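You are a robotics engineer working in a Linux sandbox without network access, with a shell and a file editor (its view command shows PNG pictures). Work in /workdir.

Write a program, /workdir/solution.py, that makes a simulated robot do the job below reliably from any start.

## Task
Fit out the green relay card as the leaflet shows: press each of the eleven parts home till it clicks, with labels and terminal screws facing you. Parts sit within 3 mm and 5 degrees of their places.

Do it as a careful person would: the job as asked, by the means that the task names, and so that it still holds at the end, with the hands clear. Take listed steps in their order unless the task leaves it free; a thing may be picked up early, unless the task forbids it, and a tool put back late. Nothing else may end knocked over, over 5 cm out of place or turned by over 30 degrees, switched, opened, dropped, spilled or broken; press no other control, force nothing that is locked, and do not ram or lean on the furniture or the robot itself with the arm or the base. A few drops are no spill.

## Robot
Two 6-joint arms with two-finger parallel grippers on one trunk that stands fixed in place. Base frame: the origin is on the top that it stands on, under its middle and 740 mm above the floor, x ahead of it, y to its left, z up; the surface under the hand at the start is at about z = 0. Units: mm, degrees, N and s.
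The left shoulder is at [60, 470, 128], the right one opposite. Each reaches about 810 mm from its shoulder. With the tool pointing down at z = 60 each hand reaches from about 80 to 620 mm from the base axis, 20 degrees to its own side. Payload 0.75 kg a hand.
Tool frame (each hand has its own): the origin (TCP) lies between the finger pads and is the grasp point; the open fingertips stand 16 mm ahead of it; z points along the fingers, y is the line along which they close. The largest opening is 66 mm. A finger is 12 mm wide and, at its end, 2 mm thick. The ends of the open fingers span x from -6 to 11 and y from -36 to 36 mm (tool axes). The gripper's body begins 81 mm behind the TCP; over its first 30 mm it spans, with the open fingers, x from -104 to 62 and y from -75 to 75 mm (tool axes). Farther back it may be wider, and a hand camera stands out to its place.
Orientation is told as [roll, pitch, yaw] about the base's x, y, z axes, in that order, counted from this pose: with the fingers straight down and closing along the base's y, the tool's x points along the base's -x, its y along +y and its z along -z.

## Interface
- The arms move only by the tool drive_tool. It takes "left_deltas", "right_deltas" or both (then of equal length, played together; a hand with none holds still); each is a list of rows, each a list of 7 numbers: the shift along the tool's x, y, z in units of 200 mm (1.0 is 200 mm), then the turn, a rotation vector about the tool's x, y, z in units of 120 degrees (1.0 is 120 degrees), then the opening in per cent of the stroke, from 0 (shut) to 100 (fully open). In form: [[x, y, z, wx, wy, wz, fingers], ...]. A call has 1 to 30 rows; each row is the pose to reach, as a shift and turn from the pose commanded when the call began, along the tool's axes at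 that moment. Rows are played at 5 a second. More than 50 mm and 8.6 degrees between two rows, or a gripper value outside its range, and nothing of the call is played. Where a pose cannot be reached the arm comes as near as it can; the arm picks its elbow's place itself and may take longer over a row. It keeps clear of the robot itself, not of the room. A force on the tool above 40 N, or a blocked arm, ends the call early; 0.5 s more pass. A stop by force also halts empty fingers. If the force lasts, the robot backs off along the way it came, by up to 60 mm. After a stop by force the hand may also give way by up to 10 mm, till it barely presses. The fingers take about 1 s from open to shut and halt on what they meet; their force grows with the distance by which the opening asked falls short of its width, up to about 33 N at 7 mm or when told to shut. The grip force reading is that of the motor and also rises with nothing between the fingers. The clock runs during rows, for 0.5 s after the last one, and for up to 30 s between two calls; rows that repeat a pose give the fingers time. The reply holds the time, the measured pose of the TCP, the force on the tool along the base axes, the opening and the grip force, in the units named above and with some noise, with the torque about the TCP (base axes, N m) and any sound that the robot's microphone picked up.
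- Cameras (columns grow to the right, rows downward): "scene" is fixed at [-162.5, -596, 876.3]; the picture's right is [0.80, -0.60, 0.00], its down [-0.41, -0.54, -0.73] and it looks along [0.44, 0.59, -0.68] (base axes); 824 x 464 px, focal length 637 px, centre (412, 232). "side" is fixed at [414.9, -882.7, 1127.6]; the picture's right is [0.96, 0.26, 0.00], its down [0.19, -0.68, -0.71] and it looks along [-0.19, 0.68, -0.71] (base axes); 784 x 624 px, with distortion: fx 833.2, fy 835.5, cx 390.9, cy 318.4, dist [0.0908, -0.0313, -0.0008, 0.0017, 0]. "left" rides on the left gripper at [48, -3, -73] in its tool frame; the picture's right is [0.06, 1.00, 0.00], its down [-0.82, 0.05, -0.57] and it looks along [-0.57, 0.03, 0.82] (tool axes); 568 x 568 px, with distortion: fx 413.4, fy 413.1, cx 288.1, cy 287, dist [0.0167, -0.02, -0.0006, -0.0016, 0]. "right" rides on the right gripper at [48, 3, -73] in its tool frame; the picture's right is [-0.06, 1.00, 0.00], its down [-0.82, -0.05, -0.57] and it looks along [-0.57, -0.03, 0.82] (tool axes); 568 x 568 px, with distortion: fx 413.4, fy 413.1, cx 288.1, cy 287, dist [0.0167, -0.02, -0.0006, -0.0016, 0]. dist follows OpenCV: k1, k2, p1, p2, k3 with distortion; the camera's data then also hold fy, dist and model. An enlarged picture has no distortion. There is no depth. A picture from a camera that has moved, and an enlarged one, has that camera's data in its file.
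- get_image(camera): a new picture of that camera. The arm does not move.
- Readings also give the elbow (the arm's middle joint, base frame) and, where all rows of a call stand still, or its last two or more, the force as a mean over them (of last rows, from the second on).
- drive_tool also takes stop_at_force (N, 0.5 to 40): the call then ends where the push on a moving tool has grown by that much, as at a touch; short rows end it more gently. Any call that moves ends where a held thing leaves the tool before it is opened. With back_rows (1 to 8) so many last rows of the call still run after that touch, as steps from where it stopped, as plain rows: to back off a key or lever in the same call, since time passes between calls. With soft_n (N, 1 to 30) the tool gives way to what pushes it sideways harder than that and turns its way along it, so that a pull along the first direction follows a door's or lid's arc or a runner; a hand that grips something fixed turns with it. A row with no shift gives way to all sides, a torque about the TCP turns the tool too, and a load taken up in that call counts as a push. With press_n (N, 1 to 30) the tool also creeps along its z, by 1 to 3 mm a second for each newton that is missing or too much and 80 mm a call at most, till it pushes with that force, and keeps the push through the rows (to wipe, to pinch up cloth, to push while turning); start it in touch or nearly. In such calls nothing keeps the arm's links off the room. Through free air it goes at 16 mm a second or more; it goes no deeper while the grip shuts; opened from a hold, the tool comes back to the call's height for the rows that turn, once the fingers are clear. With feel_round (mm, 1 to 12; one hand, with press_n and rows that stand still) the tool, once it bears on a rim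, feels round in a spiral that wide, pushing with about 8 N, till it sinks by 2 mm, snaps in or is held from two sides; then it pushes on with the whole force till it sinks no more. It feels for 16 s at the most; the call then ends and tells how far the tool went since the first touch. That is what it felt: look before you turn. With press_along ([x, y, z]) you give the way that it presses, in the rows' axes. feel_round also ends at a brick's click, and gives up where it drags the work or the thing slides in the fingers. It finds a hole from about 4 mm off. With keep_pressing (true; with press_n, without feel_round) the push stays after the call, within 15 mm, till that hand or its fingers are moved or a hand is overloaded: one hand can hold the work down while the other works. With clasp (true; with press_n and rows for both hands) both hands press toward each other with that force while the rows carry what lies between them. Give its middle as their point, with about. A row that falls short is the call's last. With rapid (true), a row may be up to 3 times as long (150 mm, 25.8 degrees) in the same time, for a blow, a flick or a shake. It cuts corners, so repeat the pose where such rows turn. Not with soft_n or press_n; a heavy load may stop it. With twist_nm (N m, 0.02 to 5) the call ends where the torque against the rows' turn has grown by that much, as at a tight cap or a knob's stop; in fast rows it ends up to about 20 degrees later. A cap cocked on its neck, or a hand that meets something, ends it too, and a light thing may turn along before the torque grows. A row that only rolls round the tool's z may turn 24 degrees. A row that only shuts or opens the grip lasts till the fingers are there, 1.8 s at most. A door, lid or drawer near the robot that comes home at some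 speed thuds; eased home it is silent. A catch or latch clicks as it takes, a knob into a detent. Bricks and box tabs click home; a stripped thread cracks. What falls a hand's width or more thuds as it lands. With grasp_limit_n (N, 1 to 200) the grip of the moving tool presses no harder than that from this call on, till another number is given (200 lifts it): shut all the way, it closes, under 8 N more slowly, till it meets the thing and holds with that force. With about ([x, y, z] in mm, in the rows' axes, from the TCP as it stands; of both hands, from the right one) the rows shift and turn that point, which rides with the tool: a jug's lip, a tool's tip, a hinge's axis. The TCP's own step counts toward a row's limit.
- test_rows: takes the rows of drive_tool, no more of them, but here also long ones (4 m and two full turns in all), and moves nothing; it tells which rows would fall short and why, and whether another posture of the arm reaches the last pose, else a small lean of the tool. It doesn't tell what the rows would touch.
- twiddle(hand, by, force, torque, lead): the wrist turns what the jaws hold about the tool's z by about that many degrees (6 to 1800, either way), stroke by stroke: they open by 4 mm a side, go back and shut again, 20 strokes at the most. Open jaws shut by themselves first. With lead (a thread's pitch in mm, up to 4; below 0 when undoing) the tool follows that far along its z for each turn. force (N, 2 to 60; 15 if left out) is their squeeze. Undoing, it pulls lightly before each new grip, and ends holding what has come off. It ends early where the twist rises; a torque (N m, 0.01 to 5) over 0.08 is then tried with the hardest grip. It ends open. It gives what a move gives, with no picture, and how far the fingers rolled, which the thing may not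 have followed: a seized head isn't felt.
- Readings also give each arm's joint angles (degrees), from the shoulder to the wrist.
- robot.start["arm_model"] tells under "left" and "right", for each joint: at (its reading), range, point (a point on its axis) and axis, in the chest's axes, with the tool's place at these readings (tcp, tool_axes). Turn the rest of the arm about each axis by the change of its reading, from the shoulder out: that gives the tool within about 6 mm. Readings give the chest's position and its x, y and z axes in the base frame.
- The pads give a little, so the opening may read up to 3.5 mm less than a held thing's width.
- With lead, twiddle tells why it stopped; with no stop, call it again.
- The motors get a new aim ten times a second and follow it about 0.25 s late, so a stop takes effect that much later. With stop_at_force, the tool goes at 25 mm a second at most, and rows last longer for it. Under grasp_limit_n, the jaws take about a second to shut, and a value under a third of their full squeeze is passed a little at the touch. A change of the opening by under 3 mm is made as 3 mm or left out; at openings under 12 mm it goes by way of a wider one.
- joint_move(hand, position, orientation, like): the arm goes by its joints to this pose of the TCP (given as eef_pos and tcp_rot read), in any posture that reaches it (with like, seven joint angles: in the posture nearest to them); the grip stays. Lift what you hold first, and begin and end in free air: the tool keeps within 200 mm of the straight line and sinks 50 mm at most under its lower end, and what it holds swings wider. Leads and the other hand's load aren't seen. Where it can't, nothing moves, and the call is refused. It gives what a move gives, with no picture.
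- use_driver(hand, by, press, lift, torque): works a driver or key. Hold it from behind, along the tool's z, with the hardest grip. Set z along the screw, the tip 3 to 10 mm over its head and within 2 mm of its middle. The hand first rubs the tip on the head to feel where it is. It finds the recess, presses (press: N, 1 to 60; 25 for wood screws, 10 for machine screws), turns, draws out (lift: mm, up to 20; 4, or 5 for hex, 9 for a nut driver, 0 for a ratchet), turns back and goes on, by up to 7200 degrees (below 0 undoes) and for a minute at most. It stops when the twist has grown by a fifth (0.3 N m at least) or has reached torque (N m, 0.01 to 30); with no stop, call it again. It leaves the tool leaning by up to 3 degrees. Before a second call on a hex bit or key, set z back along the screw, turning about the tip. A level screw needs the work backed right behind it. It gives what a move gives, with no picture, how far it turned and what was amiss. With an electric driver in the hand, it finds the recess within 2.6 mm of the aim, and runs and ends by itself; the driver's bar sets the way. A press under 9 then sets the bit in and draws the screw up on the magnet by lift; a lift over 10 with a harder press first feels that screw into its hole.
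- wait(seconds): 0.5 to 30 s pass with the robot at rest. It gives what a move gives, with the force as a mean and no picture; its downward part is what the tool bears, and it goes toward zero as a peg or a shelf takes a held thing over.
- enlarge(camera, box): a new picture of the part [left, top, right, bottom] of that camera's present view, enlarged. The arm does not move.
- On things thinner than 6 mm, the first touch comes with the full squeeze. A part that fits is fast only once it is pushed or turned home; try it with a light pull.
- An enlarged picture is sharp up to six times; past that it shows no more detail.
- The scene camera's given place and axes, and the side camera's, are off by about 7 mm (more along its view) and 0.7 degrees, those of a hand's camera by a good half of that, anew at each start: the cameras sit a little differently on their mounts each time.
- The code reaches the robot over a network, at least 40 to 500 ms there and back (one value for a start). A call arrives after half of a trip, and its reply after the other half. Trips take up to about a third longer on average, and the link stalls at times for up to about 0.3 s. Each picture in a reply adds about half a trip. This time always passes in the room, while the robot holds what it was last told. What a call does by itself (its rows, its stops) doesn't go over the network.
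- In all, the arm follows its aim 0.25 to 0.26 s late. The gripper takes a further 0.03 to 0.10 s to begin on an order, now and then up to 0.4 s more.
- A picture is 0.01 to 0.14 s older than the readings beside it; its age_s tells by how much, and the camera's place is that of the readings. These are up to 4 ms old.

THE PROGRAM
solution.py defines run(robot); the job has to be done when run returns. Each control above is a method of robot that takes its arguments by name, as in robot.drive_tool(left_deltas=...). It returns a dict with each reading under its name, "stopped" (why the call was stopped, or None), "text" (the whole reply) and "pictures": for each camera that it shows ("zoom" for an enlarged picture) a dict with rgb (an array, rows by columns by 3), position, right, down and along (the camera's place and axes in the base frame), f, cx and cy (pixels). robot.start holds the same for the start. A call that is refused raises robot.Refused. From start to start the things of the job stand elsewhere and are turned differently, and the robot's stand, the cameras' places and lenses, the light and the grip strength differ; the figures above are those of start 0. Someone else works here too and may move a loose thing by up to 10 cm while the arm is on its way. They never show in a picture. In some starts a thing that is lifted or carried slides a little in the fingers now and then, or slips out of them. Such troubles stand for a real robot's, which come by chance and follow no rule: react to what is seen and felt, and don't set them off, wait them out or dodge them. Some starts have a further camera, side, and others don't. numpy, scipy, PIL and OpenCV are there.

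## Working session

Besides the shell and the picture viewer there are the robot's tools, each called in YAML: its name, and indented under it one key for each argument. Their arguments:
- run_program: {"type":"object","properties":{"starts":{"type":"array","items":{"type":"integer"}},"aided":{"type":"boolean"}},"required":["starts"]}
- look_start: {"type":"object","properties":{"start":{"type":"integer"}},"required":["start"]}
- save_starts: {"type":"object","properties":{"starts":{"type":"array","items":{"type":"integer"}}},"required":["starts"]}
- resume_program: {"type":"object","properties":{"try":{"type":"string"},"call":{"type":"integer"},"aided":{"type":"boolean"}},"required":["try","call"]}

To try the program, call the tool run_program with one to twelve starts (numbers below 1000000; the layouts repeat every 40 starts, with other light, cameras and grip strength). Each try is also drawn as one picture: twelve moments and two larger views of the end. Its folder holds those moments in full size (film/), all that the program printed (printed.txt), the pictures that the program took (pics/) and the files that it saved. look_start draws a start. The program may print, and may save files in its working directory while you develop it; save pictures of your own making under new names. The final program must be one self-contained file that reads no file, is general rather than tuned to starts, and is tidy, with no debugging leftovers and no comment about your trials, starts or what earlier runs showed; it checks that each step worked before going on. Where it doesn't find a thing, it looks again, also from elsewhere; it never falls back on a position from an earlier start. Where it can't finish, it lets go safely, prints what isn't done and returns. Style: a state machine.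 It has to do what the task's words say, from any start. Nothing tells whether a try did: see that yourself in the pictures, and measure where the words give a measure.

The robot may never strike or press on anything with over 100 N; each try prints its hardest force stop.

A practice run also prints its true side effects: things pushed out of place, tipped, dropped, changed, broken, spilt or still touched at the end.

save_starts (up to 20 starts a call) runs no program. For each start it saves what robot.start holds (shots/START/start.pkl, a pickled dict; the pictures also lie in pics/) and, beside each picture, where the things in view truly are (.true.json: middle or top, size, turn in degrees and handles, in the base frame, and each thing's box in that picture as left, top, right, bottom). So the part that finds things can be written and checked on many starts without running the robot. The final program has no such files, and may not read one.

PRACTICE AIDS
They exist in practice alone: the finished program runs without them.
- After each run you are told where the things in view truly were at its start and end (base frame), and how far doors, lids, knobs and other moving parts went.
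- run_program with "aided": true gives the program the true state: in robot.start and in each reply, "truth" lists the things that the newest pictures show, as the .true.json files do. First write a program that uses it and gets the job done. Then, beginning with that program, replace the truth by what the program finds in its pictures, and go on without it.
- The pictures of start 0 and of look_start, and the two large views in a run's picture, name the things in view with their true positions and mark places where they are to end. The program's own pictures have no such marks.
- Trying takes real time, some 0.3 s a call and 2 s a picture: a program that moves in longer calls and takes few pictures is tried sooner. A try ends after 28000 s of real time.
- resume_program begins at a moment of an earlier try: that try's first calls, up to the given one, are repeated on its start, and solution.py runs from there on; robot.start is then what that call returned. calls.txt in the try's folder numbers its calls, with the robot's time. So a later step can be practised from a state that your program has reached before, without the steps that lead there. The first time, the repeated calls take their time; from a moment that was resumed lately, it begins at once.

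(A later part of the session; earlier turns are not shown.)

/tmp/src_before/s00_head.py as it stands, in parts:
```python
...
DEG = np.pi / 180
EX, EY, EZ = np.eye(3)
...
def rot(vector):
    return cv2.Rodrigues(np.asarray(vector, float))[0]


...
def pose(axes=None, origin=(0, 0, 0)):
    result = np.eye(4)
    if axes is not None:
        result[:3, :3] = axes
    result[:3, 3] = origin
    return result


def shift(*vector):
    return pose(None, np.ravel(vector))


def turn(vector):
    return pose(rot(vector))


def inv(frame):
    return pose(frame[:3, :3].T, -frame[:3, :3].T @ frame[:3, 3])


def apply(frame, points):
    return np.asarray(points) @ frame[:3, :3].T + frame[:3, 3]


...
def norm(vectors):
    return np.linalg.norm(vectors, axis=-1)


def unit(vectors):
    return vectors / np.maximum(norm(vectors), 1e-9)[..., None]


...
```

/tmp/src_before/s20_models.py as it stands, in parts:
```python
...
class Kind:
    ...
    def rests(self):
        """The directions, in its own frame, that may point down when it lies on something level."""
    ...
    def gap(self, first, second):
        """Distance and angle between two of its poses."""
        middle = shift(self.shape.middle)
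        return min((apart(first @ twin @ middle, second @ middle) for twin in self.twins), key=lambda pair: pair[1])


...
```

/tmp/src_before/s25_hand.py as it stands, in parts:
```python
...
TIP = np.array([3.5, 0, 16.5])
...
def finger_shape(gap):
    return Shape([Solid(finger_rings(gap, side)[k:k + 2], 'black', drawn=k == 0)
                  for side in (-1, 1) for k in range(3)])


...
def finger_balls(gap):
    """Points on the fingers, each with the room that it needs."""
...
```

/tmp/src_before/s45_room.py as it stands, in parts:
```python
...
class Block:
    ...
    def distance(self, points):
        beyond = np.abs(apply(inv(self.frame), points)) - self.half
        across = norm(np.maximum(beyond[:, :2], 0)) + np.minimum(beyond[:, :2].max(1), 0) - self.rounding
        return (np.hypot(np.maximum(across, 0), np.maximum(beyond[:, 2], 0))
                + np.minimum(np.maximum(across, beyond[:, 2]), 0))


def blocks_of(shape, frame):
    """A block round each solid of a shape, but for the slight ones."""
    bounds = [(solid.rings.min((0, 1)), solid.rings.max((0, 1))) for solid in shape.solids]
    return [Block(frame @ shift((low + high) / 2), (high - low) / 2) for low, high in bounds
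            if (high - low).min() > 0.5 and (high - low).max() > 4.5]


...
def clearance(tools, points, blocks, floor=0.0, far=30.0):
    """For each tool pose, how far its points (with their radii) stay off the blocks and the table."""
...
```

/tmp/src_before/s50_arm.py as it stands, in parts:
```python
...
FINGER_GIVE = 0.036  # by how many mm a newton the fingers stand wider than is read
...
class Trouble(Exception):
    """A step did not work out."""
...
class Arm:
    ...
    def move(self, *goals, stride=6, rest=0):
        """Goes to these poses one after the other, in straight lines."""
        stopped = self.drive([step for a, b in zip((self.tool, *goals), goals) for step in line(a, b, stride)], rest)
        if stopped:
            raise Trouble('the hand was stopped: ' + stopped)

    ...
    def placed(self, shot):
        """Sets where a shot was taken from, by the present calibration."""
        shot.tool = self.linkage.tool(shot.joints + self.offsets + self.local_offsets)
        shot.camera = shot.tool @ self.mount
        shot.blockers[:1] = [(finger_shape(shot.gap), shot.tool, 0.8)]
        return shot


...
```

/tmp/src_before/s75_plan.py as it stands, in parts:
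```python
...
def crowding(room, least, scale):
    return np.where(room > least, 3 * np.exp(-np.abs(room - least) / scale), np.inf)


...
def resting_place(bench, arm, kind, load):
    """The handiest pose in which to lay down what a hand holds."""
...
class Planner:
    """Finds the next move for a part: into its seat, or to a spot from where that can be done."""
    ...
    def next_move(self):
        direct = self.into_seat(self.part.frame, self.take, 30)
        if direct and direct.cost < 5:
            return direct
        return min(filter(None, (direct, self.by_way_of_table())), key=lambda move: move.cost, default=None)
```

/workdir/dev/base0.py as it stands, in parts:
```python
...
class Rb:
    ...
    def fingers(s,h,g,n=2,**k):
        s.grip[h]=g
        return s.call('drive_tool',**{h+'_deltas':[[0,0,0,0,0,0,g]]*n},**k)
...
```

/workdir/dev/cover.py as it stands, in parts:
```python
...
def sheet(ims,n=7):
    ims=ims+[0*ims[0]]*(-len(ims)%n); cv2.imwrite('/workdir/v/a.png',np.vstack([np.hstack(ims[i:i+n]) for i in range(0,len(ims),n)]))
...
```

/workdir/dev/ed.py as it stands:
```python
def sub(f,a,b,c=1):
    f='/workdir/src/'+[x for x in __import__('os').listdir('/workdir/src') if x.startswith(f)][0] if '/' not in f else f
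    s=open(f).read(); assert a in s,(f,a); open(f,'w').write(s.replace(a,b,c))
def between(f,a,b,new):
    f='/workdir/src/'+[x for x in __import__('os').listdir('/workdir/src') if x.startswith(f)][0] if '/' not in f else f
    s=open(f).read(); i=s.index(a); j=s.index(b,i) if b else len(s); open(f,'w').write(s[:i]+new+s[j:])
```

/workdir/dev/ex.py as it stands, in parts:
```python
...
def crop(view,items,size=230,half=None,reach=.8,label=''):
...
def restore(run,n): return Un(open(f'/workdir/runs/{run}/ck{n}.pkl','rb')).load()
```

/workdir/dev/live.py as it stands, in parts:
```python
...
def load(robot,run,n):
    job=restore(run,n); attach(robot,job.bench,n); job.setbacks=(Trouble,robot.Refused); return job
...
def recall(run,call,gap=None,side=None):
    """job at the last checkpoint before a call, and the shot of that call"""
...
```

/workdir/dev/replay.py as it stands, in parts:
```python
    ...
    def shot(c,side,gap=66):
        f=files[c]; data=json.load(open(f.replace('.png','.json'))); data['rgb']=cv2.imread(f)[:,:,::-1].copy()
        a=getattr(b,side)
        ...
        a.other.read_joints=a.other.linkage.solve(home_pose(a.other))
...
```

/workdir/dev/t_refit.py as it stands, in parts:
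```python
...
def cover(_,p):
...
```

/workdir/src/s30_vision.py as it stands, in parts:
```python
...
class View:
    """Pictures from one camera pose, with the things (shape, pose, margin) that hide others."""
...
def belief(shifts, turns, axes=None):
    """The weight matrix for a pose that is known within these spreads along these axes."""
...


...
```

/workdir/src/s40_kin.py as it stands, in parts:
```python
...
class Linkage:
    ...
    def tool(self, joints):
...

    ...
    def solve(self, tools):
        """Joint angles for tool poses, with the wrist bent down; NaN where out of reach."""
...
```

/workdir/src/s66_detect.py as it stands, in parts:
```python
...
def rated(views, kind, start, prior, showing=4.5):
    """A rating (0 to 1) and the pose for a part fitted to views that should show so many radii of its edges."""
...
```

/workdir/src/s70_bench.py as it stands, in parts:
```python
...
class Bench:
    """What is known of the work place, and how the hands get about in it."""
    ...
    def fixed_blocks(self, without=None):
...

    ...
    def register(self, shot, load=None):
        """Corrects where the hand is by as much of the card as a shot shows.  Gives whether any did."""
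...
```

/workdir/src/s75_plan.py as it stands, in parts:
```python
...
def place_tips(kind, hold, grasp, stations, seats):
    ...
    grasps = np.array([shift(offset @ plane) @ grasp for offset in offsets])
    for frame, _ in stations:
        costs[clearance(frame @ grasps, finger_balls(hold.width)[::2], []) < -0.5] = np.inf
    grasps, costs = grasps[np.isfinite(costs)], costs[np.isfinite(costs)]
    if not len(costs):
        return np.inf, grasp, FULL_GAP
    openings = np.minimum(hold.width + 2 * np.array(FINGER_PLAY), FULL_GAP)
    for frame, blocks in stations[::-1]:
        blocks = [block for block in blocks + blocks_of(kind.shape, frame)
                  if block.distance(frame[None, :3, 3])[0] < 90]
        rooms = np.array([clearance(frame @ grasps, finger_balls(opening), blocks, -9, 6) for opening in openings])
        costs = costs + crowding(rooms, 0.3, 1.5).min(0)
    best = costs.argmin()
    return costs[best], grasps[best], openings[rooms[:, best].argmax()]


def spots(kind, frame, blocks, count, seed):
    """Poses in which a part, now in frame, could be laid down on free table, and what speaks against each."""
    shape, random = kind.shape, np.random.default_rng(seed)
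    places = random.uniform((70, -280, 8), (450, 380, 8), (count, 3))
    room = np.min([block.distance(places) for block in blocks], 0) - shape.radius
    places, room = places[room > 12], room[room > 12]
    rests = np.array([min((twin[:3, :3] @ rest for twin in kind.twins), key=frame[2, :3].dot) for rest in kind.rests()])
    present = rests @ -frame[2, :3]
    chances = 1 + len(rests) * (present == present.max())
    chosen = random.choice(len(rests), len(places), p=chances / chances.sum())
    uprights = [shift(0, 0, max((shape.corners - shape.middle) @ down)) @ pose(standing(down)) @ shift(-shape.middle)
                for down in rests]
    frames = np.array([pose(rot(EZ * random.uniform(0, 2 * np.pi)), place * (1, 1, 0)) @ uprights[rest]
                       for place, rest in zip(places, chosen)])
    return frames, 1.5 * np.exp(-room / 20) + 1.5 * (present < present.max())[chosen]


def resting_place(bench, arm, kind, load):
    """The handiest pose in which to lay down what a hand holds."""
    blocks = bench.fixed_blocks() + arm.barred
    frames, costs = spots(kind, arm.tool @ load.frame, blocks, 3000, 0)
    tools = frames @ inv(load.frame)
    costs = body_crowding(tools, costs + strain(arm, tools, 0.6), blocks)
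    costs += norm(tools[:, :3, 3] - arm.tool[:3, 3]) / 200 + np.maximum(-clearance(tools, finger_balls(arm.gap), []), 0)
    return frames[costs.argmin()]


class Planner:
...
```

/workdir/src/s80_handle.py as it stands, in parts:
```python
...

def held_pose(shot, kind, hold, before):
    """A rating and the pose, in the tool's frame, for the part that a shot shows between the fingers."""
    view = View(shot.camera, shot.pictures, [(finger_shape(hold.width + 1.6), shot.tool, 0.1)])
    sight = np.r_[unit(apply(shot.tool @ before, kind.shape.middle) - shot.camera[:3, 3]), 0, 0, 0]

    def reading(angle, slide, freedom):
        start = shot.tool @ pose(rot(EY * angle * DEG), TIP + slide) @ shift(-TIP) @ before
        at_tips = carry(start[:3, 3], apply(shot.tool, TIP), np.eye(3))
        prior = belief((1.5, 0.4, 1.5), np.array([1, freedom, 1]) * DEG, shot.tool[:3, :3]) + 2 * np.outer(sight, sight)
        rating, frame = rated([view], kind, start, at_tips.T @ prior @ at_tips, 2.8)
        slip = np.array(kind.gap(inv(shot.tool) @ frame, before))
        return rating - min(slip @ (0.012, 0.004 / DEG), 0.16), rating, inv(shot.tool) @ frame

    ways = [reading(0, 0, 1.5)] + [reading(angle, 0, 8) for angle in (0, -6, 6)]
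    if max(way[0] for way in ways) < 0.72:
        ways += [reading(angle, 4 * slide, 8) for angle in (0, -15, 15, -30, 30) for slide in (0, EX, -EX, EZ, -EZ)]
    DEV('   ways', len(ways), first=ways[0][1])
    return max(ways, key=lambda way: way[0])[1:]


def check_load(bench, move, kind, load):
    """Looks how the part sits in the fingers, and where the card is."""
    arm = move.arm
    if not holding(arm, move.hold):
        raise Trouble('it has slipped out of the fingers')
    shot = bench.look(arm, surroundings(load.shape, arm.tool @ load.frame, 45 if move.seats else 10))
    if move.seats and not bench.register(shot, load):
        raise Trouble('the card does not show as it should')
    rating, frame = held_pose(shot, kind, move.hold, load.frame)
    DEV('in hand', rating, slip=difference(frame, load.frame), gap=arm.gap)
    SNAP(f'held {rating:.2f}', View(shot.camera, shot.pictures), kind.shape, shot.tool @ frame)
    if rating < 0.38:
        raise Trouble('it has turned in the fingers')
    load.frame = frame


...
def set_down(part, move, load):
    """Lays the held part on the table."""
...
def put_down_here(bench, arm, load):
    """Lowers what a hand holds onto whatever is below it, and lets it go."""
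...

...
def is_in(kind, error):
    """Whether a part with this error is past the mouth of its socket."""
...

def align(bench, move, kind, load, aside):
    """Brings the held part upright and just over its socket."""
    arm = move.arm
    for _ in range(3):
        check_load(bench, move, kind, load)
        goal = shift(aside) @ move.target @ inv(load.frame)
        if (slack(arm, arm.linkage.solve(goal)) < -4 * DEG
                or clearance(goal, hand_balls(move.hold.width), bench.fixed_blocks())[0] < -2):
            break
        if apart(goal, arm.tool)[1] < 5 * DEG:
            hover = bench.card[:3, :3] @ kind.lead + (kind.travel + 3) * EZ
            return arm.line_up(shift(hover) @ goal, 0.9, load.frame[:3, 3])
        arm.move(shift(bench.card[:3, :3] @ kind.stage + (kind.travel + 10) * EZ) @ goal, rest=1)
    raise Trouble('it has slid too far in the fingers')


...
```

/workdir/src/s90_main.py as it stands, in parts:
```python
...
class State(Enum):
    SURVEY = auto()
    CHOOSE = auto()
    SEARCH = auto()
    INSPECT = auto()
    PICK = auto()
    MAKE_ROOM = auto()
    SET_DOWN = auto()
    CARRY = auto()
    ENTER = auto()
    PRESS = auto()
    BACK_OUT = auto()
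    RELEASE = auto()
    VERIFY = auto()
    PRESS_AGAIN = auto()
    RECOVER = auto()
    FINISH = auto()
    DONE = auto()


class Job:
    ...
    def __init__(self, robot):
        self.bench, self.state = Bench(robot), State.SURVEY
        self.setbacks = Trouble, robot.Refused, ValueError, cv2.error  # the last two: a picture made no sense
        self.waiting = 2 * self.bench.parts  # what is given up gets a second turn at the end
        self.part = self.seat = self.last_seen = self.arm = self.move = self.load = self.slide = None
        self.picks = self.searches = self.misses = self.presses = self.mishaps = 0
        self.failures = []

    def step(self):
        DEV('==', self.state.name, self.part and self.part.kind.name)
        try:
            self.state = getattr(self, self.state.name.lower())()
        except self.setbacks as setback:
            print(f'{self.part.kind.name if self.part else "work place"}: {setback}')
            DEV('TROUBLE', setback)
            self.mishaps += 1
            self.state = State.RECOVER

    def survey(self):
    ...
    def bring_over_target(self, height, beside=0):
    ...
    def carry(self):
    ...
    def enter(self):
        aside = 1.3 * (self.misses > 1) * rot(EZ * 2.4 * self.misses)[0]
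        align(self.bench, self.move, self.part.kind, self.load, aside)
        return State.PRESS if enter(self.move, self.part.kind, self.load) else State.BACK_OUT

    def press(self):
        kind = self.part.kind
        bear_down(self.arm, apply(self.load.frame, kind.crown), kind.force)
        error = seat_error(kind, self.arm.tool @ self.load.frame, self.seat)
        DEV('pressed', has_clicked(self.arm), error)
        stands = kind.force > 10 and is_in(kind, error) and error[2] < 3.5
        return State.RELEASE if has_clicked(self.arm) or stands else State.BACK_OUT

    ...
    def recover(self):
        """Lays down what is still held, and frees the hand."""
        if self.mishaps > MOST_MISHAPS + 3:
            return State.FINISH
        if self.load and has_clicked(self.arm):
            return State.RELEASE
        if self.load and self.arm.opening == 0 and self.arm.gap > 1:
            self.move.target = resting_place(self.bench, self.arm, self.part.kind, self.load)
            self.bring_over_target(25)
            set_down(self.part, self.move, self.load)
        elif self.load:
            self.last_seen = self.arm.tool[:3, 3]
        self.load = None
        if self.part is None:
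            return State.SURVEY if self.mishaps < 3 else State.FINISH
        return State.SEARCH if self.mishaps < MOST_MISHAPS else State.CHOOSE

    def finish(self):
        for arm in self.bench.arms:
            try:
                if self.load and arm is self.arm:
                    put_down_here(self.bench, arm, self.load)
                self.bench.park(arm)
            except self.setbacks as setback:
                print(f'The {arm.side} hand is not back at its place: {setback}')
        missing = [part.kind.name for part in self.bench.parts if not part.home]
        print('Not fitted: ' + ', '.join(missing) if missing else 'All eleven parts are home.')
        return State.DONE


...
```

```bash
cd /workdir; sed -n '/^def card_shape/,/^def relay_shape/p' src/s20_models.py; cat src/s45_room.py; ls runs/056_start534 | grep -v ck | tr '\n' ' '; cat src/devlog.py; grep -h -E "move (left|right)|pressed|TROUBLE" runs/056_start{494,511,516}/log.txt | cut -c1-130
```

```text
def card_shape():
    top = BOARD_TOP
    solids = [box(0, 0, 240, 170, 14.4, top, 'board'), box(0, 0, 250, 180, 0, 14.4, 'frame', 2.3),
              box(-62, -3, 46, 26, top, 28, 'black', bevels=(0, 1.4)),
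              box(55, -13.5, 44, 10.1, top, 24.05, 'white'), box(55, 7.5, 30, 10.1, top, 24.05, 'white'),
              box(-5, -14.5, 22, 6.8, top, 18.7, 'black', 0.3)]
    lines = []
    for side in (-1, 1):
        solids += [box(136 * side, 0, 22, 24, 0, 4, 'frame', 1.0),
                   box(137 * side, 0, 9, 9, 4, 7, 'frame', drawn=False)]
    for x in SOCKETS_X:
        solids.append(box(x, 55, 40.05, 32.05, 18.5, 26.05, 'socket'))
        lines += loop(rectangle(x, 54.95, 44.4, 36.45, top + 0.08), 0.7)
    for colour, (x, poles) in HEADERS.items():
        solids += [box(x, -61.5, 5 * poles + 5, 13.05, top, 27.05, colour),
                   box(x, -56.15, 5 * poles + 5, 2.35, 27.05, 33, colour)]
    solids += [box(9 * i - 29.1, -37.45, 1.55, 3.2, top, 16.9, 'beige') for i in range(14)]
    solids += [cylinder(x, y, 4.1, top, 25, 'blue') for x, y in ((-12, 12), (2, 12))]
    return Shape(solids, lines)


def plug_base():
    """The black base and the pins that the relays and the timer share."""
    return [box(0, 0, 36, 28, 5.9, 11.7, 'black', 0.6)] + [
        box(x, y, 2, 2, 0, 5.9, 'beige', drawn=False) for x in (-12.5, -5.5, 1.5, 13) for y in (-9, 9)]


def relay_shape():
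from s25_hand import *


# ---------------------------------------------------------------- obstacles

@dataclass
class Block:
    """A box about a frame's origin, grown by rounding across that frame's z."""
    frame: np.ndarray
    half: np.ndarray
    rounding: float = 0.0

    def distance(self, points):
        beyond = np.abs(apply(inv(self.frame), points)) - self.half
        across = norm(np.maximum(beyond[:, :2], 0)) + np.minimum(beyond[:, :2].max(1), 0) - self.rounding
        return (np.hypot(np.maximum(across, 0), np.maximum(beyond[:, 2], 0))
                + np.minimum(np.maximum(across, beyond[:, 2]), 0))


def blocks_of(shape, frame):
    """A block round each solid of a shape, but for the slight ones."""
    bounds = [(solid.rings.min((0, 1)), solid.rings.max((0, 1))) for solid in shape.solids]
    return [Block(frame @ shift((low + high) / 2), (high - low) / 2) for low, high in bounds
            if (high - low).min() > 0.5 and (high - low).max() > 4.5]


def rod(start, end, radius):
    start, end = np.array(start, float), np.array(end, float)
    along = unit(end - start)
    across = unit(np.cross(along, (0.36, 0.8, 0.48)))
    return Block(pose(np.c_[across, np.cross(along, across), along], (start + end) / 2),
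                 EZ * norm(end - start) / 2, radius)


def clearance(tools, points, blocks, floor=0.0, far=30.0):
    """For each tool pose, how far its points (with their radii) stay off the blocks and the table."""
    tools = np.reshape(tools, (-1, 4, 4))
    placed = (points[:, :3] @ np.swapaxes(tools[:, :3, :3], 1, 2) + tools[:, None, :3, 3]).reshape(-1, 3)
    radii = np.tile(points[:, 3], len(tools))
    room = np.minimum(placed[:, 2] - floor - radii, far)
    x, y, z = placed.T.copy()
    for block in blocks:
        reach = np.abs(block.frame[:3, :3]) @ (block.half + block.rounding * (EX + EY)) + far + points[:, 3].max()
        middle = block.frame[:3, 3]
        near = np.flatnonzero((z < middle[2] + reach[2]) & (np.abs(x - middle[0]) < reach[0])
                              & (np.abs(y - middle[1]) < reach[1]))
        if len(near):
            room[near] = np.minimum(room[near], block.distance(placed[near]) - radii[near])
    return room.reshape(len(tools), len(points)).min(1)
calls.txt film film.png log.txt looks.txt pics plays.txt printed.txt solution.py x001_inspect.jpg x002_pregrasp.jpg x003_held.jpg x004_seat.jpg x005_inspect.jpg x006_pregrasp.jpg x007_held.jpg x008_inspect.jpg x009_pregrasp.jpg x010_held.jpg x011_seat.jpg x012_inspect.jpg x013_pregrasp.jpg x014_held.jpg x015_held.jpg x016_held.jpg x017_held.jpg x018_held.jpg x019_held.jpg x020_inspect.jpg x021_inspect.jpg x022_pregrasp.jpg x023_inspect.jpg x024_inspect.jpg x025_inspect.jpg x026_pregrasp.jpg x027_held.jpg x028_inspect.jpg x029_pregrasp.jpg x030_held.jpg x031_seat.jpg import numpy as np,time,cv2
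T0=time.time(); N=[0]; ON=[True]; CALLS=[0]
def fmt(v):
    if isinstance(v,np.ndarray) or isinstance(v,(list,tuple)) and v and isinstance(v[0],(float,np.floating)):
        v=np.array(v,float)
        if v.shape==(4,4): v=np.r_[v[:3,3],cv2.Rodrigues(v[:3,:3].copy())[0].ravel()]
        if v.shape==(6,): v=v*[1,1,1,57.3,57.3,57.3]; return '['+' '.join(f'{x:.1f}' for x in v[:3])+' | '+' '.join(f'{x:.1f}' for x in v[3:])+']'
        return '['+' '.join(f'{x:.2f}' if abs(x)<2 else f'{x:.1f}' for x in v.ravel())+']'
    return f'{v:.2f}' if isinstance(v,(float,np.floating)) else str(v)
def DEV(*a,**k):
    if ON[0]:
        with open('log.txt','a') as f: print(f'{time.time()-T0:4.0f} #{CALLS[0]}',*map(fmt,a),*(f'{n}={fmt(v)}' for n,v in k.items()),file=f)
def SNAP(tag,view,shape,frame):
    if not ON[0]: return
    import ex
    N[0]+=1; cv2.imwrite(f'x{N[0]:03d}_{tag.split()[0]}.jpg',ex.crop(view,[(shape,frame)],380,half=1.35*shape.radius+8,label=f'{N[0]} {tag}')); DEV('   snap',N[0],tag)
 242 #79 move left 0.79 True [0.7 0.0 31.9 | 0.0 -175.0 0.0] 38.10 [253.1 67.0 16.0 | -0.0 -0.0 -89.5]
 275 #96 pressed True [0.3 0.1 -0.6 | 0.1 -0.2 -0.0]
 293 #105 move left 3.87 False [-16.5 0.0 15.3 | 0.0 90.0 0.0] 32.60 [94.8 141.0 1.8 | -112.8 21.4 117.9]
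 337 #126 move left 3.59 True [-14.1 0.0 23.9 | 169.2 0.0 61.6] 32.60 [252.0 197.0 21.3 | -0.0 -0.0 -89.5]
 385 #148 pressed True [1.6 -0.0 0.0 | 0.2 -0.0 0.1]
 403 #159 move right 3.88 True [-15.7 0.0 18.9 | 169.2 0.0 61.6] 32.60 [252.2 171.0 21.3 | -0.0 0.0 90.5]
 466 #190 pressed False [0.4 0.1 1.3 | 0.3 -0.1 0.5]
 514 #212 pressed False [1.4 0.4 1.6 | -0.0 -0.4 0.6]
 558 #231 pressed False [-0.3 0.4 1.4 | 0.1 -0.1 0.5]
 595 #247 pressed True [3.2 0.0 -0.3 | -0.2 -0.4 0.1]
 235 #78 move left 0.50 True [-10.0 3.5 33.3 | 127.3 -127.3 0.0] 38.00 [303.3 12.9 16.0 | -0.0 0.0 -90.7]
 265 #96 pressed True [-0.0 0.4 -0.2 | 0.1 -0.1 -0.1]
 281 #107 move right 4.37 True [-15.7 0.0 19.8 | 169.2 0.0 61.6] 32.60 [305.0 142.9 21.3 | 0.0 0.0 89.3]
 349 #138 pressed False [0.4 -0.1 1.4 | -0.2 -0.0 0.2]
 384 #156 pressed True [1.1 -0.4 0.5 | -0.2 -0.3 -0.3]
 399 #165 move right 3.83 False [-16.5 0.0 8.3 | 127.3 0.0 127.3] 32.60 [128.2 -120.8 1.8 | 115.3 17.4 -120.4]
 430 #186 move right 3.61 True [-14.1 0.0 23.9 | 169.2 0.0 61.6] 32.60 [304.6 116.9 21.3 | 0.0 0.0 89.3]
 472 #209 pressed True [0.8 -0.1 -1.1 | -0.2 -0.2 0.0]
 228 #86 move left 0.51 True [-10.0 3.5 33.3 | 127.3 -127.3 0.0] 38.00 [255.2 15.6 16.0 | -0.0 0.0 -90.0]
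 256 #103 pressed True [0.1 0.2 -0.4 | -0.0 -0.0 0.2]
 269 #112 move left 4.10 False [-16.5 0.0 15.3 | 0.0 90.0 0.0] 32.60 [356.4 316.1 1.8 | -64.8 69.1 67.7]
 315 #136 move left 3.91 True [-14.1 0.0 23.9 | 169.2 0.0 61.6] 32.60 [255.2 145.6 21.3 | -0.0 0.0 -90.0]
 361 #160 pressed True [1.0 0.1 -0.7 | -0.4 -0.1 0.2]
 377 #171 move right 4.05 False [-16.9 0.0 12.4 | 0.0 80.0 0.0] 32.60 [454.3 -241.5 1.8 | -110.9 24.4 115.8]
 407 #192 move right 3.75 True [-14.1 0.0 23.9 | 169.2 0.0 61.6] 32.60 [255.2 119.6 21.3 | 0.0 0.0 90.0]
 451 #218 pressed True [1.6 -0.2 -1.9 | -0.3 -0.6 0.6]
```

```bash
cd /workdir; python - <<'E'
import cv2,glob,numpy as np
ims=[cv2.resize(cv2.imread(glob.glob(f'/workdir/runs/056_start534/x{n:03d}*')[0]),(320,320),interpolation=cv2.INTER_AREA) for n in (14,16,17,19,20,21,22,24)]
cv2.imwrite('v/a.png',np.vstack([np.hstack(ims[:4]),np.hstack(ims[4:])]))
E
sed -n '/#258/,$p' runs/056_start534/log.txt | grep -E "inspect|pregrasp|TROUBLE|move |pressed|spotted" | grep -v "snap [0-9]" | sed -E 's/^ *[0-9]+ //' | cut -c1-140
```

```text
#265 inspect beige fuse [0.51 0.42 0.41 0.39] [109.0 115.5 26.6 | -16.0 -108.1 -119.1] moved=[25.9 1.99]
#271 inspect beige fuse [0.87 0.63 0.54 0.40] [71.8 129.1 -0.4 | -8.9 87.8 8.2] moved=[33.4 1.89]
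#271 move left 3.91 False [-16.5 0.0 8.3 | 127.3 0.0 127.3] 32.60 [82.9 139.4 1.8 | -122.6 3.9 128.1]
#275 pregrasp 0.08 [0.0 0.0 0.0 | 0.0 0.0 0.0]
#275 TROUBLE it no longer lies as it did
#279 inspect beige fuse [0.12 0.11 0.11 0.11] [88.7 144.8 1.9 | -96.9 42.3 101.2] moved=[20.9 2.1]
#283 inspect beige fuse [0.11 0.11 0.11 0.11] [85.1 143.4 9.1 | -43.4 -97.4 99.9] moved=[9.7 2.7]
#283 TROUBLE it is not where it was thought to be
#287 spotted beige fuse 0.74 [151.3 64.3 -4.1 | 93.2 -3.0 -141.2]
#291 inspect beige fuse [0.92 0.71 0.64 0.45] [124.3 60.4 2.2 | -9.6 88.8 9.2] moved=[9.2 2.7]
#291 move left 4.25 False [-14.3 0.0 20.8 | 0.0 110.0 0.0] 32.60 [104.8 138.4 1.8 | -121.8 5.6 127.2]
#296 pregrasp 0.90 [0.1 0.4 -0.9 | 0.0 -0.1 0.4]
#314 inspect beige fuse [0.91 0.70 0.64 0.47] [105.6 137.4 1.2 | -123.7 6.3 125.4] moved=[1.12 0.03]
#314 move left 3.64 True [-14.1 0.0 23.9 | 169.2 0.0 61.6] 32.60 [252.6 170.8 21.3 | -0.0 -0.0 -89.5]
#319 pregrasp 0.94 [0.8 0.5 -0.2 | 0.2 -0.8 0.0]
#334 pressed True [1.2 0.1 -0.3 | 0.0 -0.1 0.1]
```

View /workdir/v/a.png

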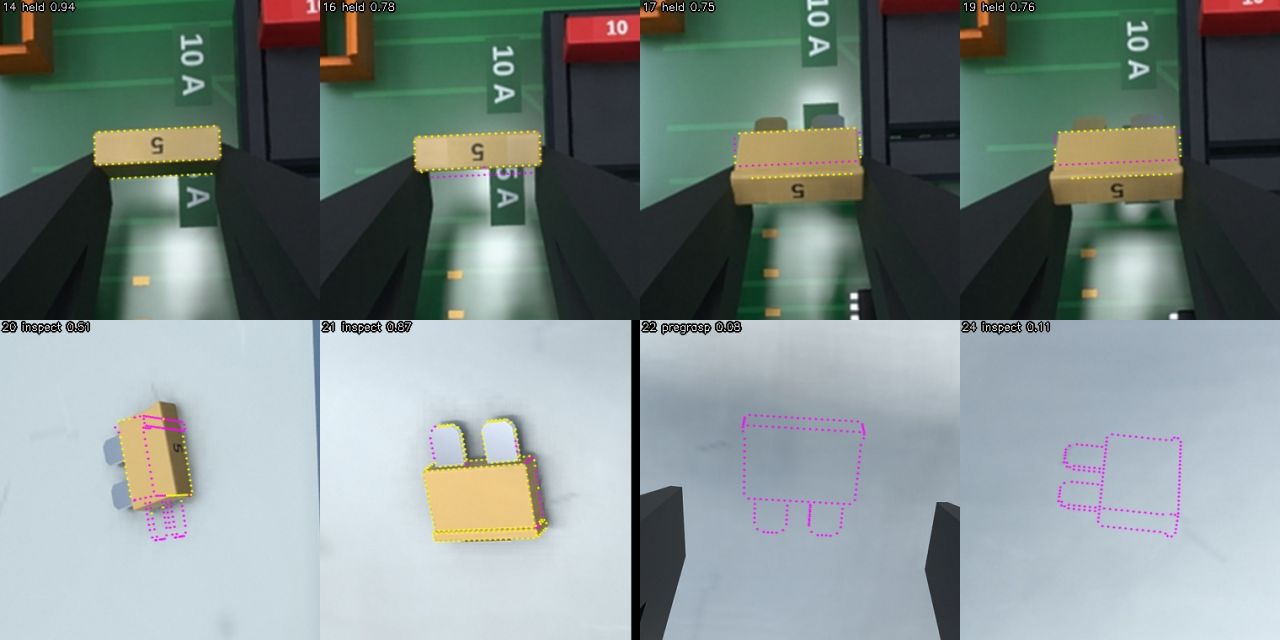

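```bash
cd /workdir/dev; cat > t_h2.py <<'E'
from live import *
devlog.ON[0]=False
def all_ways(shot,kind,hold,before):
    view = View(shot.camera, shot.pictures, [(finger_shape(hold.width + 1.6), shot.tool, 0.1)])
    sight = np.r_[unit(apply(shot.tool @ before, kind.shape.middle) - shot.camera[:3, 3]), 0, 0, 0]
    def reading(angle, slide, freedom):
        start = shot.tool @ pose(rot(EY * angle * DEG), TIP + slide) @ shift(-TIP) @ before
        at_tips = carry(start[:3, 3], apply(shot.tool, TIP), np.eye(3))
        prior = belief((1.5, 0.4, 1.5), np.array([1, freedom, 1]) * DEG, shot.tool[:3, :3]) + 2 * np.outer(sight, sight)
        rating, frame = rated([view], kind, start, at_tips.T @ prior @ at_tips, 2.8)
        return rating, np.array(kind.gap(inv(shot.tool) @ frame, before)), inv(shot.tool)@frame
    near = [reading(0, 0, 1.5)] + [reading(angle, 0, 8) for angle in (0, -6, 6)]
    far=[reading(angle, 4 * slide, 8) for angle in (0, -15, 15, -30, 30,-45,45) for slide in (0, EX, -EX, EZ, -EZ)]
    return near,far
ims=[]
for d in [x for a in sys.argv[1:] for x in sorted(glob.glob('/workdir/runs/'+a))]:
    run=d.split('/')[-1]; missed=False
    for l in open(d+'/log.txt'):
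        if '== BACK_OUT' in l: missed=True
        if '== CARRY' in l or '== SET_DOWN' in l: missed=False
        if missed and ' in hand ' in l:
            c=int(re.findall(r'#(\d+)',l)[0])
            job,s=recall(run,c); a=s.arm; s.gap+=FINGER_GIVE*33; a.placed(s); job.bench.register(s,job.load)
            near,far=all_ways(s,job.part.kind,job.move.hold,job.load.frame)
            n=max(near,key=lambda w:w[0]); f=max(far,key=lambda w:w[0])
            print(run[9:],c,job.part.kind.name[:9],f'near {n[0]:.2f} {n[1][0]:.1f}mm {n[1][1]/DEG:.0f}d | far {f[0]:.2f} {f[1][0]:.1f}mm {f[1][1]/DEG:.0f}d',flush=True)
            if f[0]>n[0]+.02: ims.append(crop(View(s.camera,s.pictures),[(job.part.shape,s.tool@f[2])],size=210,label=f'{run[9:]} {c} {n[0]:.2f}>{f[0]:.2f} {f[1][1]/DEG:.0f}d'))
import cover; cover.sheet(ims,6)
E
OMP_NUM_THREADS=1 python t_h2.py '056*' '052*' '050*' '046*'
```

```text
494 194 beige fus near 0.80 0.2mm 1d | far 0.94 5.4mm 23d
494 216 beige fus near 0.85 0.8mm 5d | far 0.93 5.4mm 22d
494 235 beige fus near 0.88 0.2mm 1d | far 0.88 0.2mm 1d
511 142 red fuse near 0.71 0.3mm 3d | far 0.80 1.1mm 9d
511 145 red fuse near 0.65 0.2mm 1d | far 0.82 1.1mm 9d
534 198 beige fus near 0.87 0.2mm 2d | far 0.93 3.8mm 14d
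534 216 beige fus near 0.78 0.3mm 4d | far 0.88 4.6mm 13d
534 231 beige fus near 0.75 1.6mm 3d | far 0.92 6.1mm 45d
534 234 beige fus near 0.74 1.6mm 4d | far 0.90 6.1mm 45d
534 245 beige fus near 0.76 0.3mm 0d | far 0.85 5.9mm 49d
431 146 red fuse near 0.64 0.8mm 7d | far 0.71 2.0mm 15d
431 149 red fuse near 0.64 0.7mm 6d | far 0.84 2.3mm 17d
431 152 red fuse near 0.72 0.3mm 1d | far 0.88 2.4mm 17d
```

View /workdir/v/a.png

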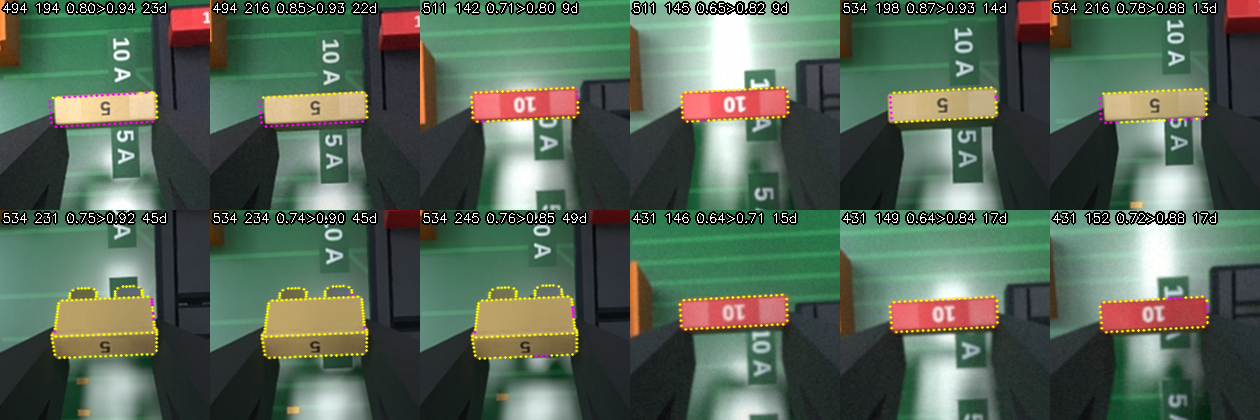

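```bash
cd /workdir/dev; cat > t_rp.py <<'E'
from live import *
devlog.ON[0]=False
job=restore('056_start534',255); b,a,l,k=job.bench,job.arm,job.load,job.part.kind; f0=l.frame.copy()
for ang in (-20,-10,-5,0,5,10,20):
  for lean in (-1,1):
    l.frame=pose(rot(EY*ang*DEG),TIP)@shift(-TIP)@f0
    tool=shift(0,0,17)@job.move.target@turn(EY*lean*DEG)@inv(l.frame); j=a.linkage.solve(tool)
    if not np.isfinite(j).all(): continue
    a.read_joints=j-a.offsets-a.local_offsets
    try:
        F=resting_place(b,a,k,l); T=F@inv(l.frame)
        print(ang,lean,'tilt',round(np.degrees(np.arccos(-tool[2,2]))),'-> up',F[2,:3].round(1),'tool tilt',round(np.degrees(np.arccos(-T[2,2]))),'reach',np.isfinite(a.linkage.solve(T)).all())
    except Trouble as e: print(ang,lean,e)
E
python t_rp.py
cat > _e.py <<'E'
from ed import *
sub('s75',"""        blocks = [block for block in blocks + blocks_of(kind.shape, frame)
                  if block.distance(frame[None, :3, 3])[0] < 90]
        rooms = np.array([clearance(frame @ grasps, finger_balls(opening), blocks, -9, 6) for opening in openings])
        costs = costs + crowding(rooms, 0.3, 1.5).min(0)
""","""        blocks = [block for block in blocks if block.distance(frame[None, :3, 3])[0] < 90]
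        when_shut = clearance(frame @ grasps, finger_balls(hold.width), blocks, -9, 6)
        blocks += blocks_of(kind.shape, frame)
        rooms = np.array([clearance(frame @ grasps, finger_balls(opening), blocks, -9, 6) for opening in openings])
        costs = costs + crowding(np.minimum(rooms.max(0), when_shut), 0.3, 1.5)
""")
sub('s75',"""    rests = np.array([min((twin[:3, :3] @ rest for twin in kind.twins), key=frame[2, :3].dot) for rest in kind.rests()])
""","""    rests = np.array([twin[:3, :3] @ rest for rest in kind.rests() for twin in kind.twins])
""")
sub('s75',"""finger_balls(arm.gap), []), 0)
    return frames[costs.argmin()]""","""finger_balls(arm.gap), []), 0)
    if not np.isfinite(costs).any():
        raise Trouble('there is no place to lay it down')
    return frames[costs.argmin()]""")
E
python _e.py; echo after; python t_rp.py; cat t_plan.py | head -30
```

```text
-20 -1 tilt 59 -> up [0. 0. 1.] tool tilt 58 reach False
-20 1 tilt 57 -> up [-1.  0.  0.] tool tilt 29 reach True
-10 -1 tilt 49 -> up [0. 0. 1.] tool tilt 48 reach False
-10 1 tilt 47 -> up [-1.  0.  0.] tool tilt 39 reach True
-5 -1 tilt 44 -> up [0. 0. 1.] tool tilt 43 reach True
-5 1 tilt 42 -> up [0. 0. 1.] tool tilt 43 reach True
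0 -1 tilt 39 -> up [0. 0. 1.] tool tilt 38 reach True
0 1 tilt 37 -> up [0. 0. 1.] tool tilt 38 reach True
5 -1 tilt 34 -> up [0. 0. 1.] tool tilt 33 reach True
5 1 tilt 32 -> up [0. 0. 1.] tool tilt 33 reach True
10 -1 tilt 29 -> up [0. 0. 1.] tool tilt 28 reach True
10 1 tilt 27 -> up [0. 0. 1.] tool tilt 28 reach True
after
-20 -1 tilt 59 -> up [-1.  0.  0.] tool tilt 29 reach True
-20 1 tilt 57 -> up [-1.  0.  0.] tool tilt 29 reach True
-10 -1 tilt 49 -> up [-1.  0.  0.] tool tilt 39 reach True
-10 1 tilt 47 -> up [-1.  0.  0.] tool tilt 39 reach True
-5 -1 tilt 44 -> up [0. 0. 1.] tool tilt 43 reach True
-5 1 tilt 42 -> up [0. 0. 1.] tool tilt 43 reach True
0 -1 tilt 39 -> up [0. 0. 1.] tool tilt 38 reach True
0 1 tilt 37 -> up [0. 0. 1.] tool tilt 38 reach True
5 -1 tilt 34 -> up [0. 0. 1.] tool tilt 33 reach True
5 1 tilt 32 -> up [0. 0. 1.] tool tilt 33 reach True
10 -1 tilt 29 -> up [0. 0. 1.] tool tilt 28 reach True
10 1 tilt 27 -> up [0. 0. 1.] tool tilt 28 reach True
from ex import *
devlog.ON[0]=False
for st in map(int,sys.argv[1:]):
    b=rebuilt(st); seats=[s for k in KINDS for s in k.seats]; o=[]; T=truth(st); t00=time.time()
    for p,s in zip(b.parts,seats):
        S=b.card@shift(s); o.append(p.kind.name[:4].strip()+':')
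        if p.frame is None or min(norm(p.middle-t['centre']) for t in T if p.kind.name in t['name'])>15: o[-1]+='LOST'
        else:
          p.frame=shift(0,0,-min(apply(p.frame,p.shape.corners)[:,2].min(),0))@p.frame
          for k in range(3):
            t0=time.time(); m=Planner(b,p,S,[]).next_move()
            if m is None: o[-1]+='NONE'; break
            tl=[np.arccos(-(F@m.grasp)[2,2])/DEG for F in(p.frame,m.target)]
            o[-1]+=f"{m.arm.side[0].upper()}{'xyz'[m.hold.axis]}{tl[0]:.0f}/{tl[1]:.0f}c{m.cost:.1f}"+('' if m.seats else f'({m.target[0,3]:.0f},{m.target[1,3]:.0f})')
            p.frame=m.target
            if m.seats: break
        p.frame=S
    print(st,round(time.time()-t00),' '.join(o),flush=True)
```

```bash
cd /workdir/dev; cat > _e.py <<'E'
from ed import *
sub('s90',"""    RECOVER = auto()
""","""    RECOVER = auto()
    PUT_ASIDE = auto()
    LET_DOWN = auto()
""")
sub('s90',"""        self.bench, self.state = Bench(robot), State.SURVEY
""","""        self.bench, self.state, self.failed = Bench(robot), State.SURVEY, None
""")
sub('s90',"""            self.state = State.RECOVER
""","""            self.failed, self.state = self.state, State.RECOVER
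""")
sub('s90',"""        \"\"\"Lays down what is still held, and frees the hand.\"\"\"
""","""        \"\"\"Decides how to free the hand after a setback, and how to go on.\"\"\"
""")
sub('s90',"""            self.move.target = resting_place(self.bench, self.arm, self.part.kind, self.load)
            self.bring_over_target(25)
            set_down(self.part, self.move, self.load)
        elif self.load:
            self.last_seen = self.arm.tool[:3, 3]
        self.load = None
""","""            return State.LET_DOWN if self.failed is State.PUT_ASIDE else State.PUT_ASIDE
        if self.load:
            self.last_seen, self.load = self.arm.tool[:3, 3], None
""")
sub('s90',"""    def finish(self):
""","""    def put_aside(self):
        self.move.target = resting_place(self.bench, self.arm, self.part.kind, self.load)
        self.bring_over_target(25)
        set_down(self.part, self.move, self.load)
        return State.RECOVER

    def let_down(self):
        put_down_here(self.bench, self.arm, self.load)
        return State.RECOVER

    def finish(self):
""")
sub('s90',"""        stands = kind.force > 10 and is_in(kind, error) and error[2] < 3.5
""","""        may_have_tipped = kind.force < 10 and (self.misses > 0 or norm(error[:2]) > 1.5)
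        stands = is_in(kind, error) and error[2] < 3.5 and not may_have_tipped
""")
sub('s90',"""        aside = 1.3 * (self.misses > 1) * rot(EZ * 2.4 * self.misses)[0]
        align(self.bench, self.move, self.part.kind, self.load, aside)
""","""        align(self.bench, self.move, self.part.kind, self.load, self.misses)
""")
sub('s80',"""def align(bench, move, kind, load, aside):
    \"\"\"Brings the held part upright and just over its socket.\"\"\"
    arm = move.arm
    for _ in range(3):
        check_load(bench, move, kind, load)
""","""def align(bench, move, kind, load, misses):
    \"\"\"Brings the held part upright and just over its socket; after some misses, a little aside.\"\"\"
    arm, aside = move.arm, 1.3 * (misses > 1) * rot(EZ * 2.4 * misses)[0]
    for _ in range(3):
        check_load(bench, move, kind, load, misses > 0)
""")
sub('s80',"def check_load(bench, move, kind, load):","def check_load(bench, move, kind, load, pushed=False):")
sub('s80',"held_pose(shot, kind, move.hold, load.frame)","held_pose(shot, kind, move.hold, load.frame, pushed)")
sub('s80',"""def held_pose(shot, kind, hold, before):
    \"\"\"A rating and the pose, in the tool's frame, for the part that a shot shows between the fingers.\"\"\"
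""","""def held_pose(shot, kind, hold, before, pushed):
    \"\"\"A rating and the pose, in the tool's frame, for the part that a shot shows between the fingers.

    A part that has been pushed against something may have turned further.
    \"\"\"
""")
sub('s80',"""    if max(way[0] for way in ways) < 0.72:
        ways += [reading(angle, 4 * slide, 8) for angle in (0, -15, 15, -30, 30) for slide in (0, EX, -EX, EZ, -EZ)]
""","""    if max(way[0] for way in ways) < 0.72 + 0.06 * pushed:
        angles = (0, -15, 15, -30, 30) + (-45, 45) * pushed
        ways += [reading(angle, 4 * slide, 8) for angle in angles for slide in (0, EX, -EX, EZ, -EZ)]
""")
E
python _e.py
cat > t_plan2.py <<'E'
from live import *
devlog.ON[0]=False
for d in [x for a in sys.argv[1:] for x in sorted(glob.glob('/workdir/runs/'+a))]:
    run=d.split('/')[-1]; ns=sorted(int(re.findall(r'ck(\d+)',c)[0]) for c in glob.glob(d+'/ck*.pkl')); out=[]; cnt=0
    for n,n2 in zip(ns,ns[1:]):
        j=restore(run,n)
        if j.state.name!='PICK': continue
        old=restore(run,n2).move
        if old is None: continue
        new=Planner(j.bench,j.part,j.seat,j.failures).next_move(); cnt+=1
        def say(m):
            if m is None: return 'None'
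            sh=[clearance(F@m.grasp,finger_balls(m.hold.width),j.bench.fixed_blocks(j.part),-9,6)[0] for F in (j.part.frame,m.target)]
            return f"{m.arm.side[0]}{'xyz'[m.hold.axis]}{'S' if m.seats else 't'} c{m.cost:.1f} tip{apply(m.grasp,TIP).round(1).tolist()} shut{np.round(sh,1).tolist()}"
        if new is None or new.seats!=old.seats or abs(new.cost-old.cost)>.35 or new.seats and norm(new.grasp-old.grasp)>.6: print(run[9:],n,j.part.kind.name[:9],say(old),'=>',say(new),flush=True)
    print(run,cnt,flush=True)
E
export OMP_NUM_THREADS=1; (timeout 560 python t_plan2.py '056*' '052*431' '046*' > o0.txt 2>&1 &) ; timeout 560 python t_plan2.py '050*' > o1.txt 2>&1; while pgrep -f t_plan2 >/dev/null; do sleep 3; [ $SECONDS -gt 570 ] && break; done; cat o0.txt o1.txt
```

```text
Traceback (most recent call last):
  File "/workdir/dev/t_plan2.py", line 15, in <module>
    if new is None or new.seats!=old.seats or abs(new.cost-old.cost)>.35 or new.seats and norm(new.grasp-old.grasp)>.6: print(run[9:],n,j.part.kind.name[:9],say(old),'=>',say(new),flush=True)
                                                                                          ^^^^^^^^^^^^^^^^^^^^^^^^^^^^
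ValueError: The truth value of an array with more than one element is ambiguous. Use a.any() or a.all()
Traceback (most recent call last):
  File "/workdir/dev/t_plan2.py", line 15, in <module>
    if new is None or new.seats!=old.seats or abs(new.cost-old.cost)>.35 or new.seats and norm(new.grasp-old.grasp)>.6: print(run[9:],n,j.part.kind.name[:9],say(old),'=>',say(new),flush=True)
                                                                                          ^^^^^^^^^^^^^^^^^^^^^^^^^^^^
ValueError: The truth value of an array with more than one element is ambiguous. Use a.any() or a.all()
```

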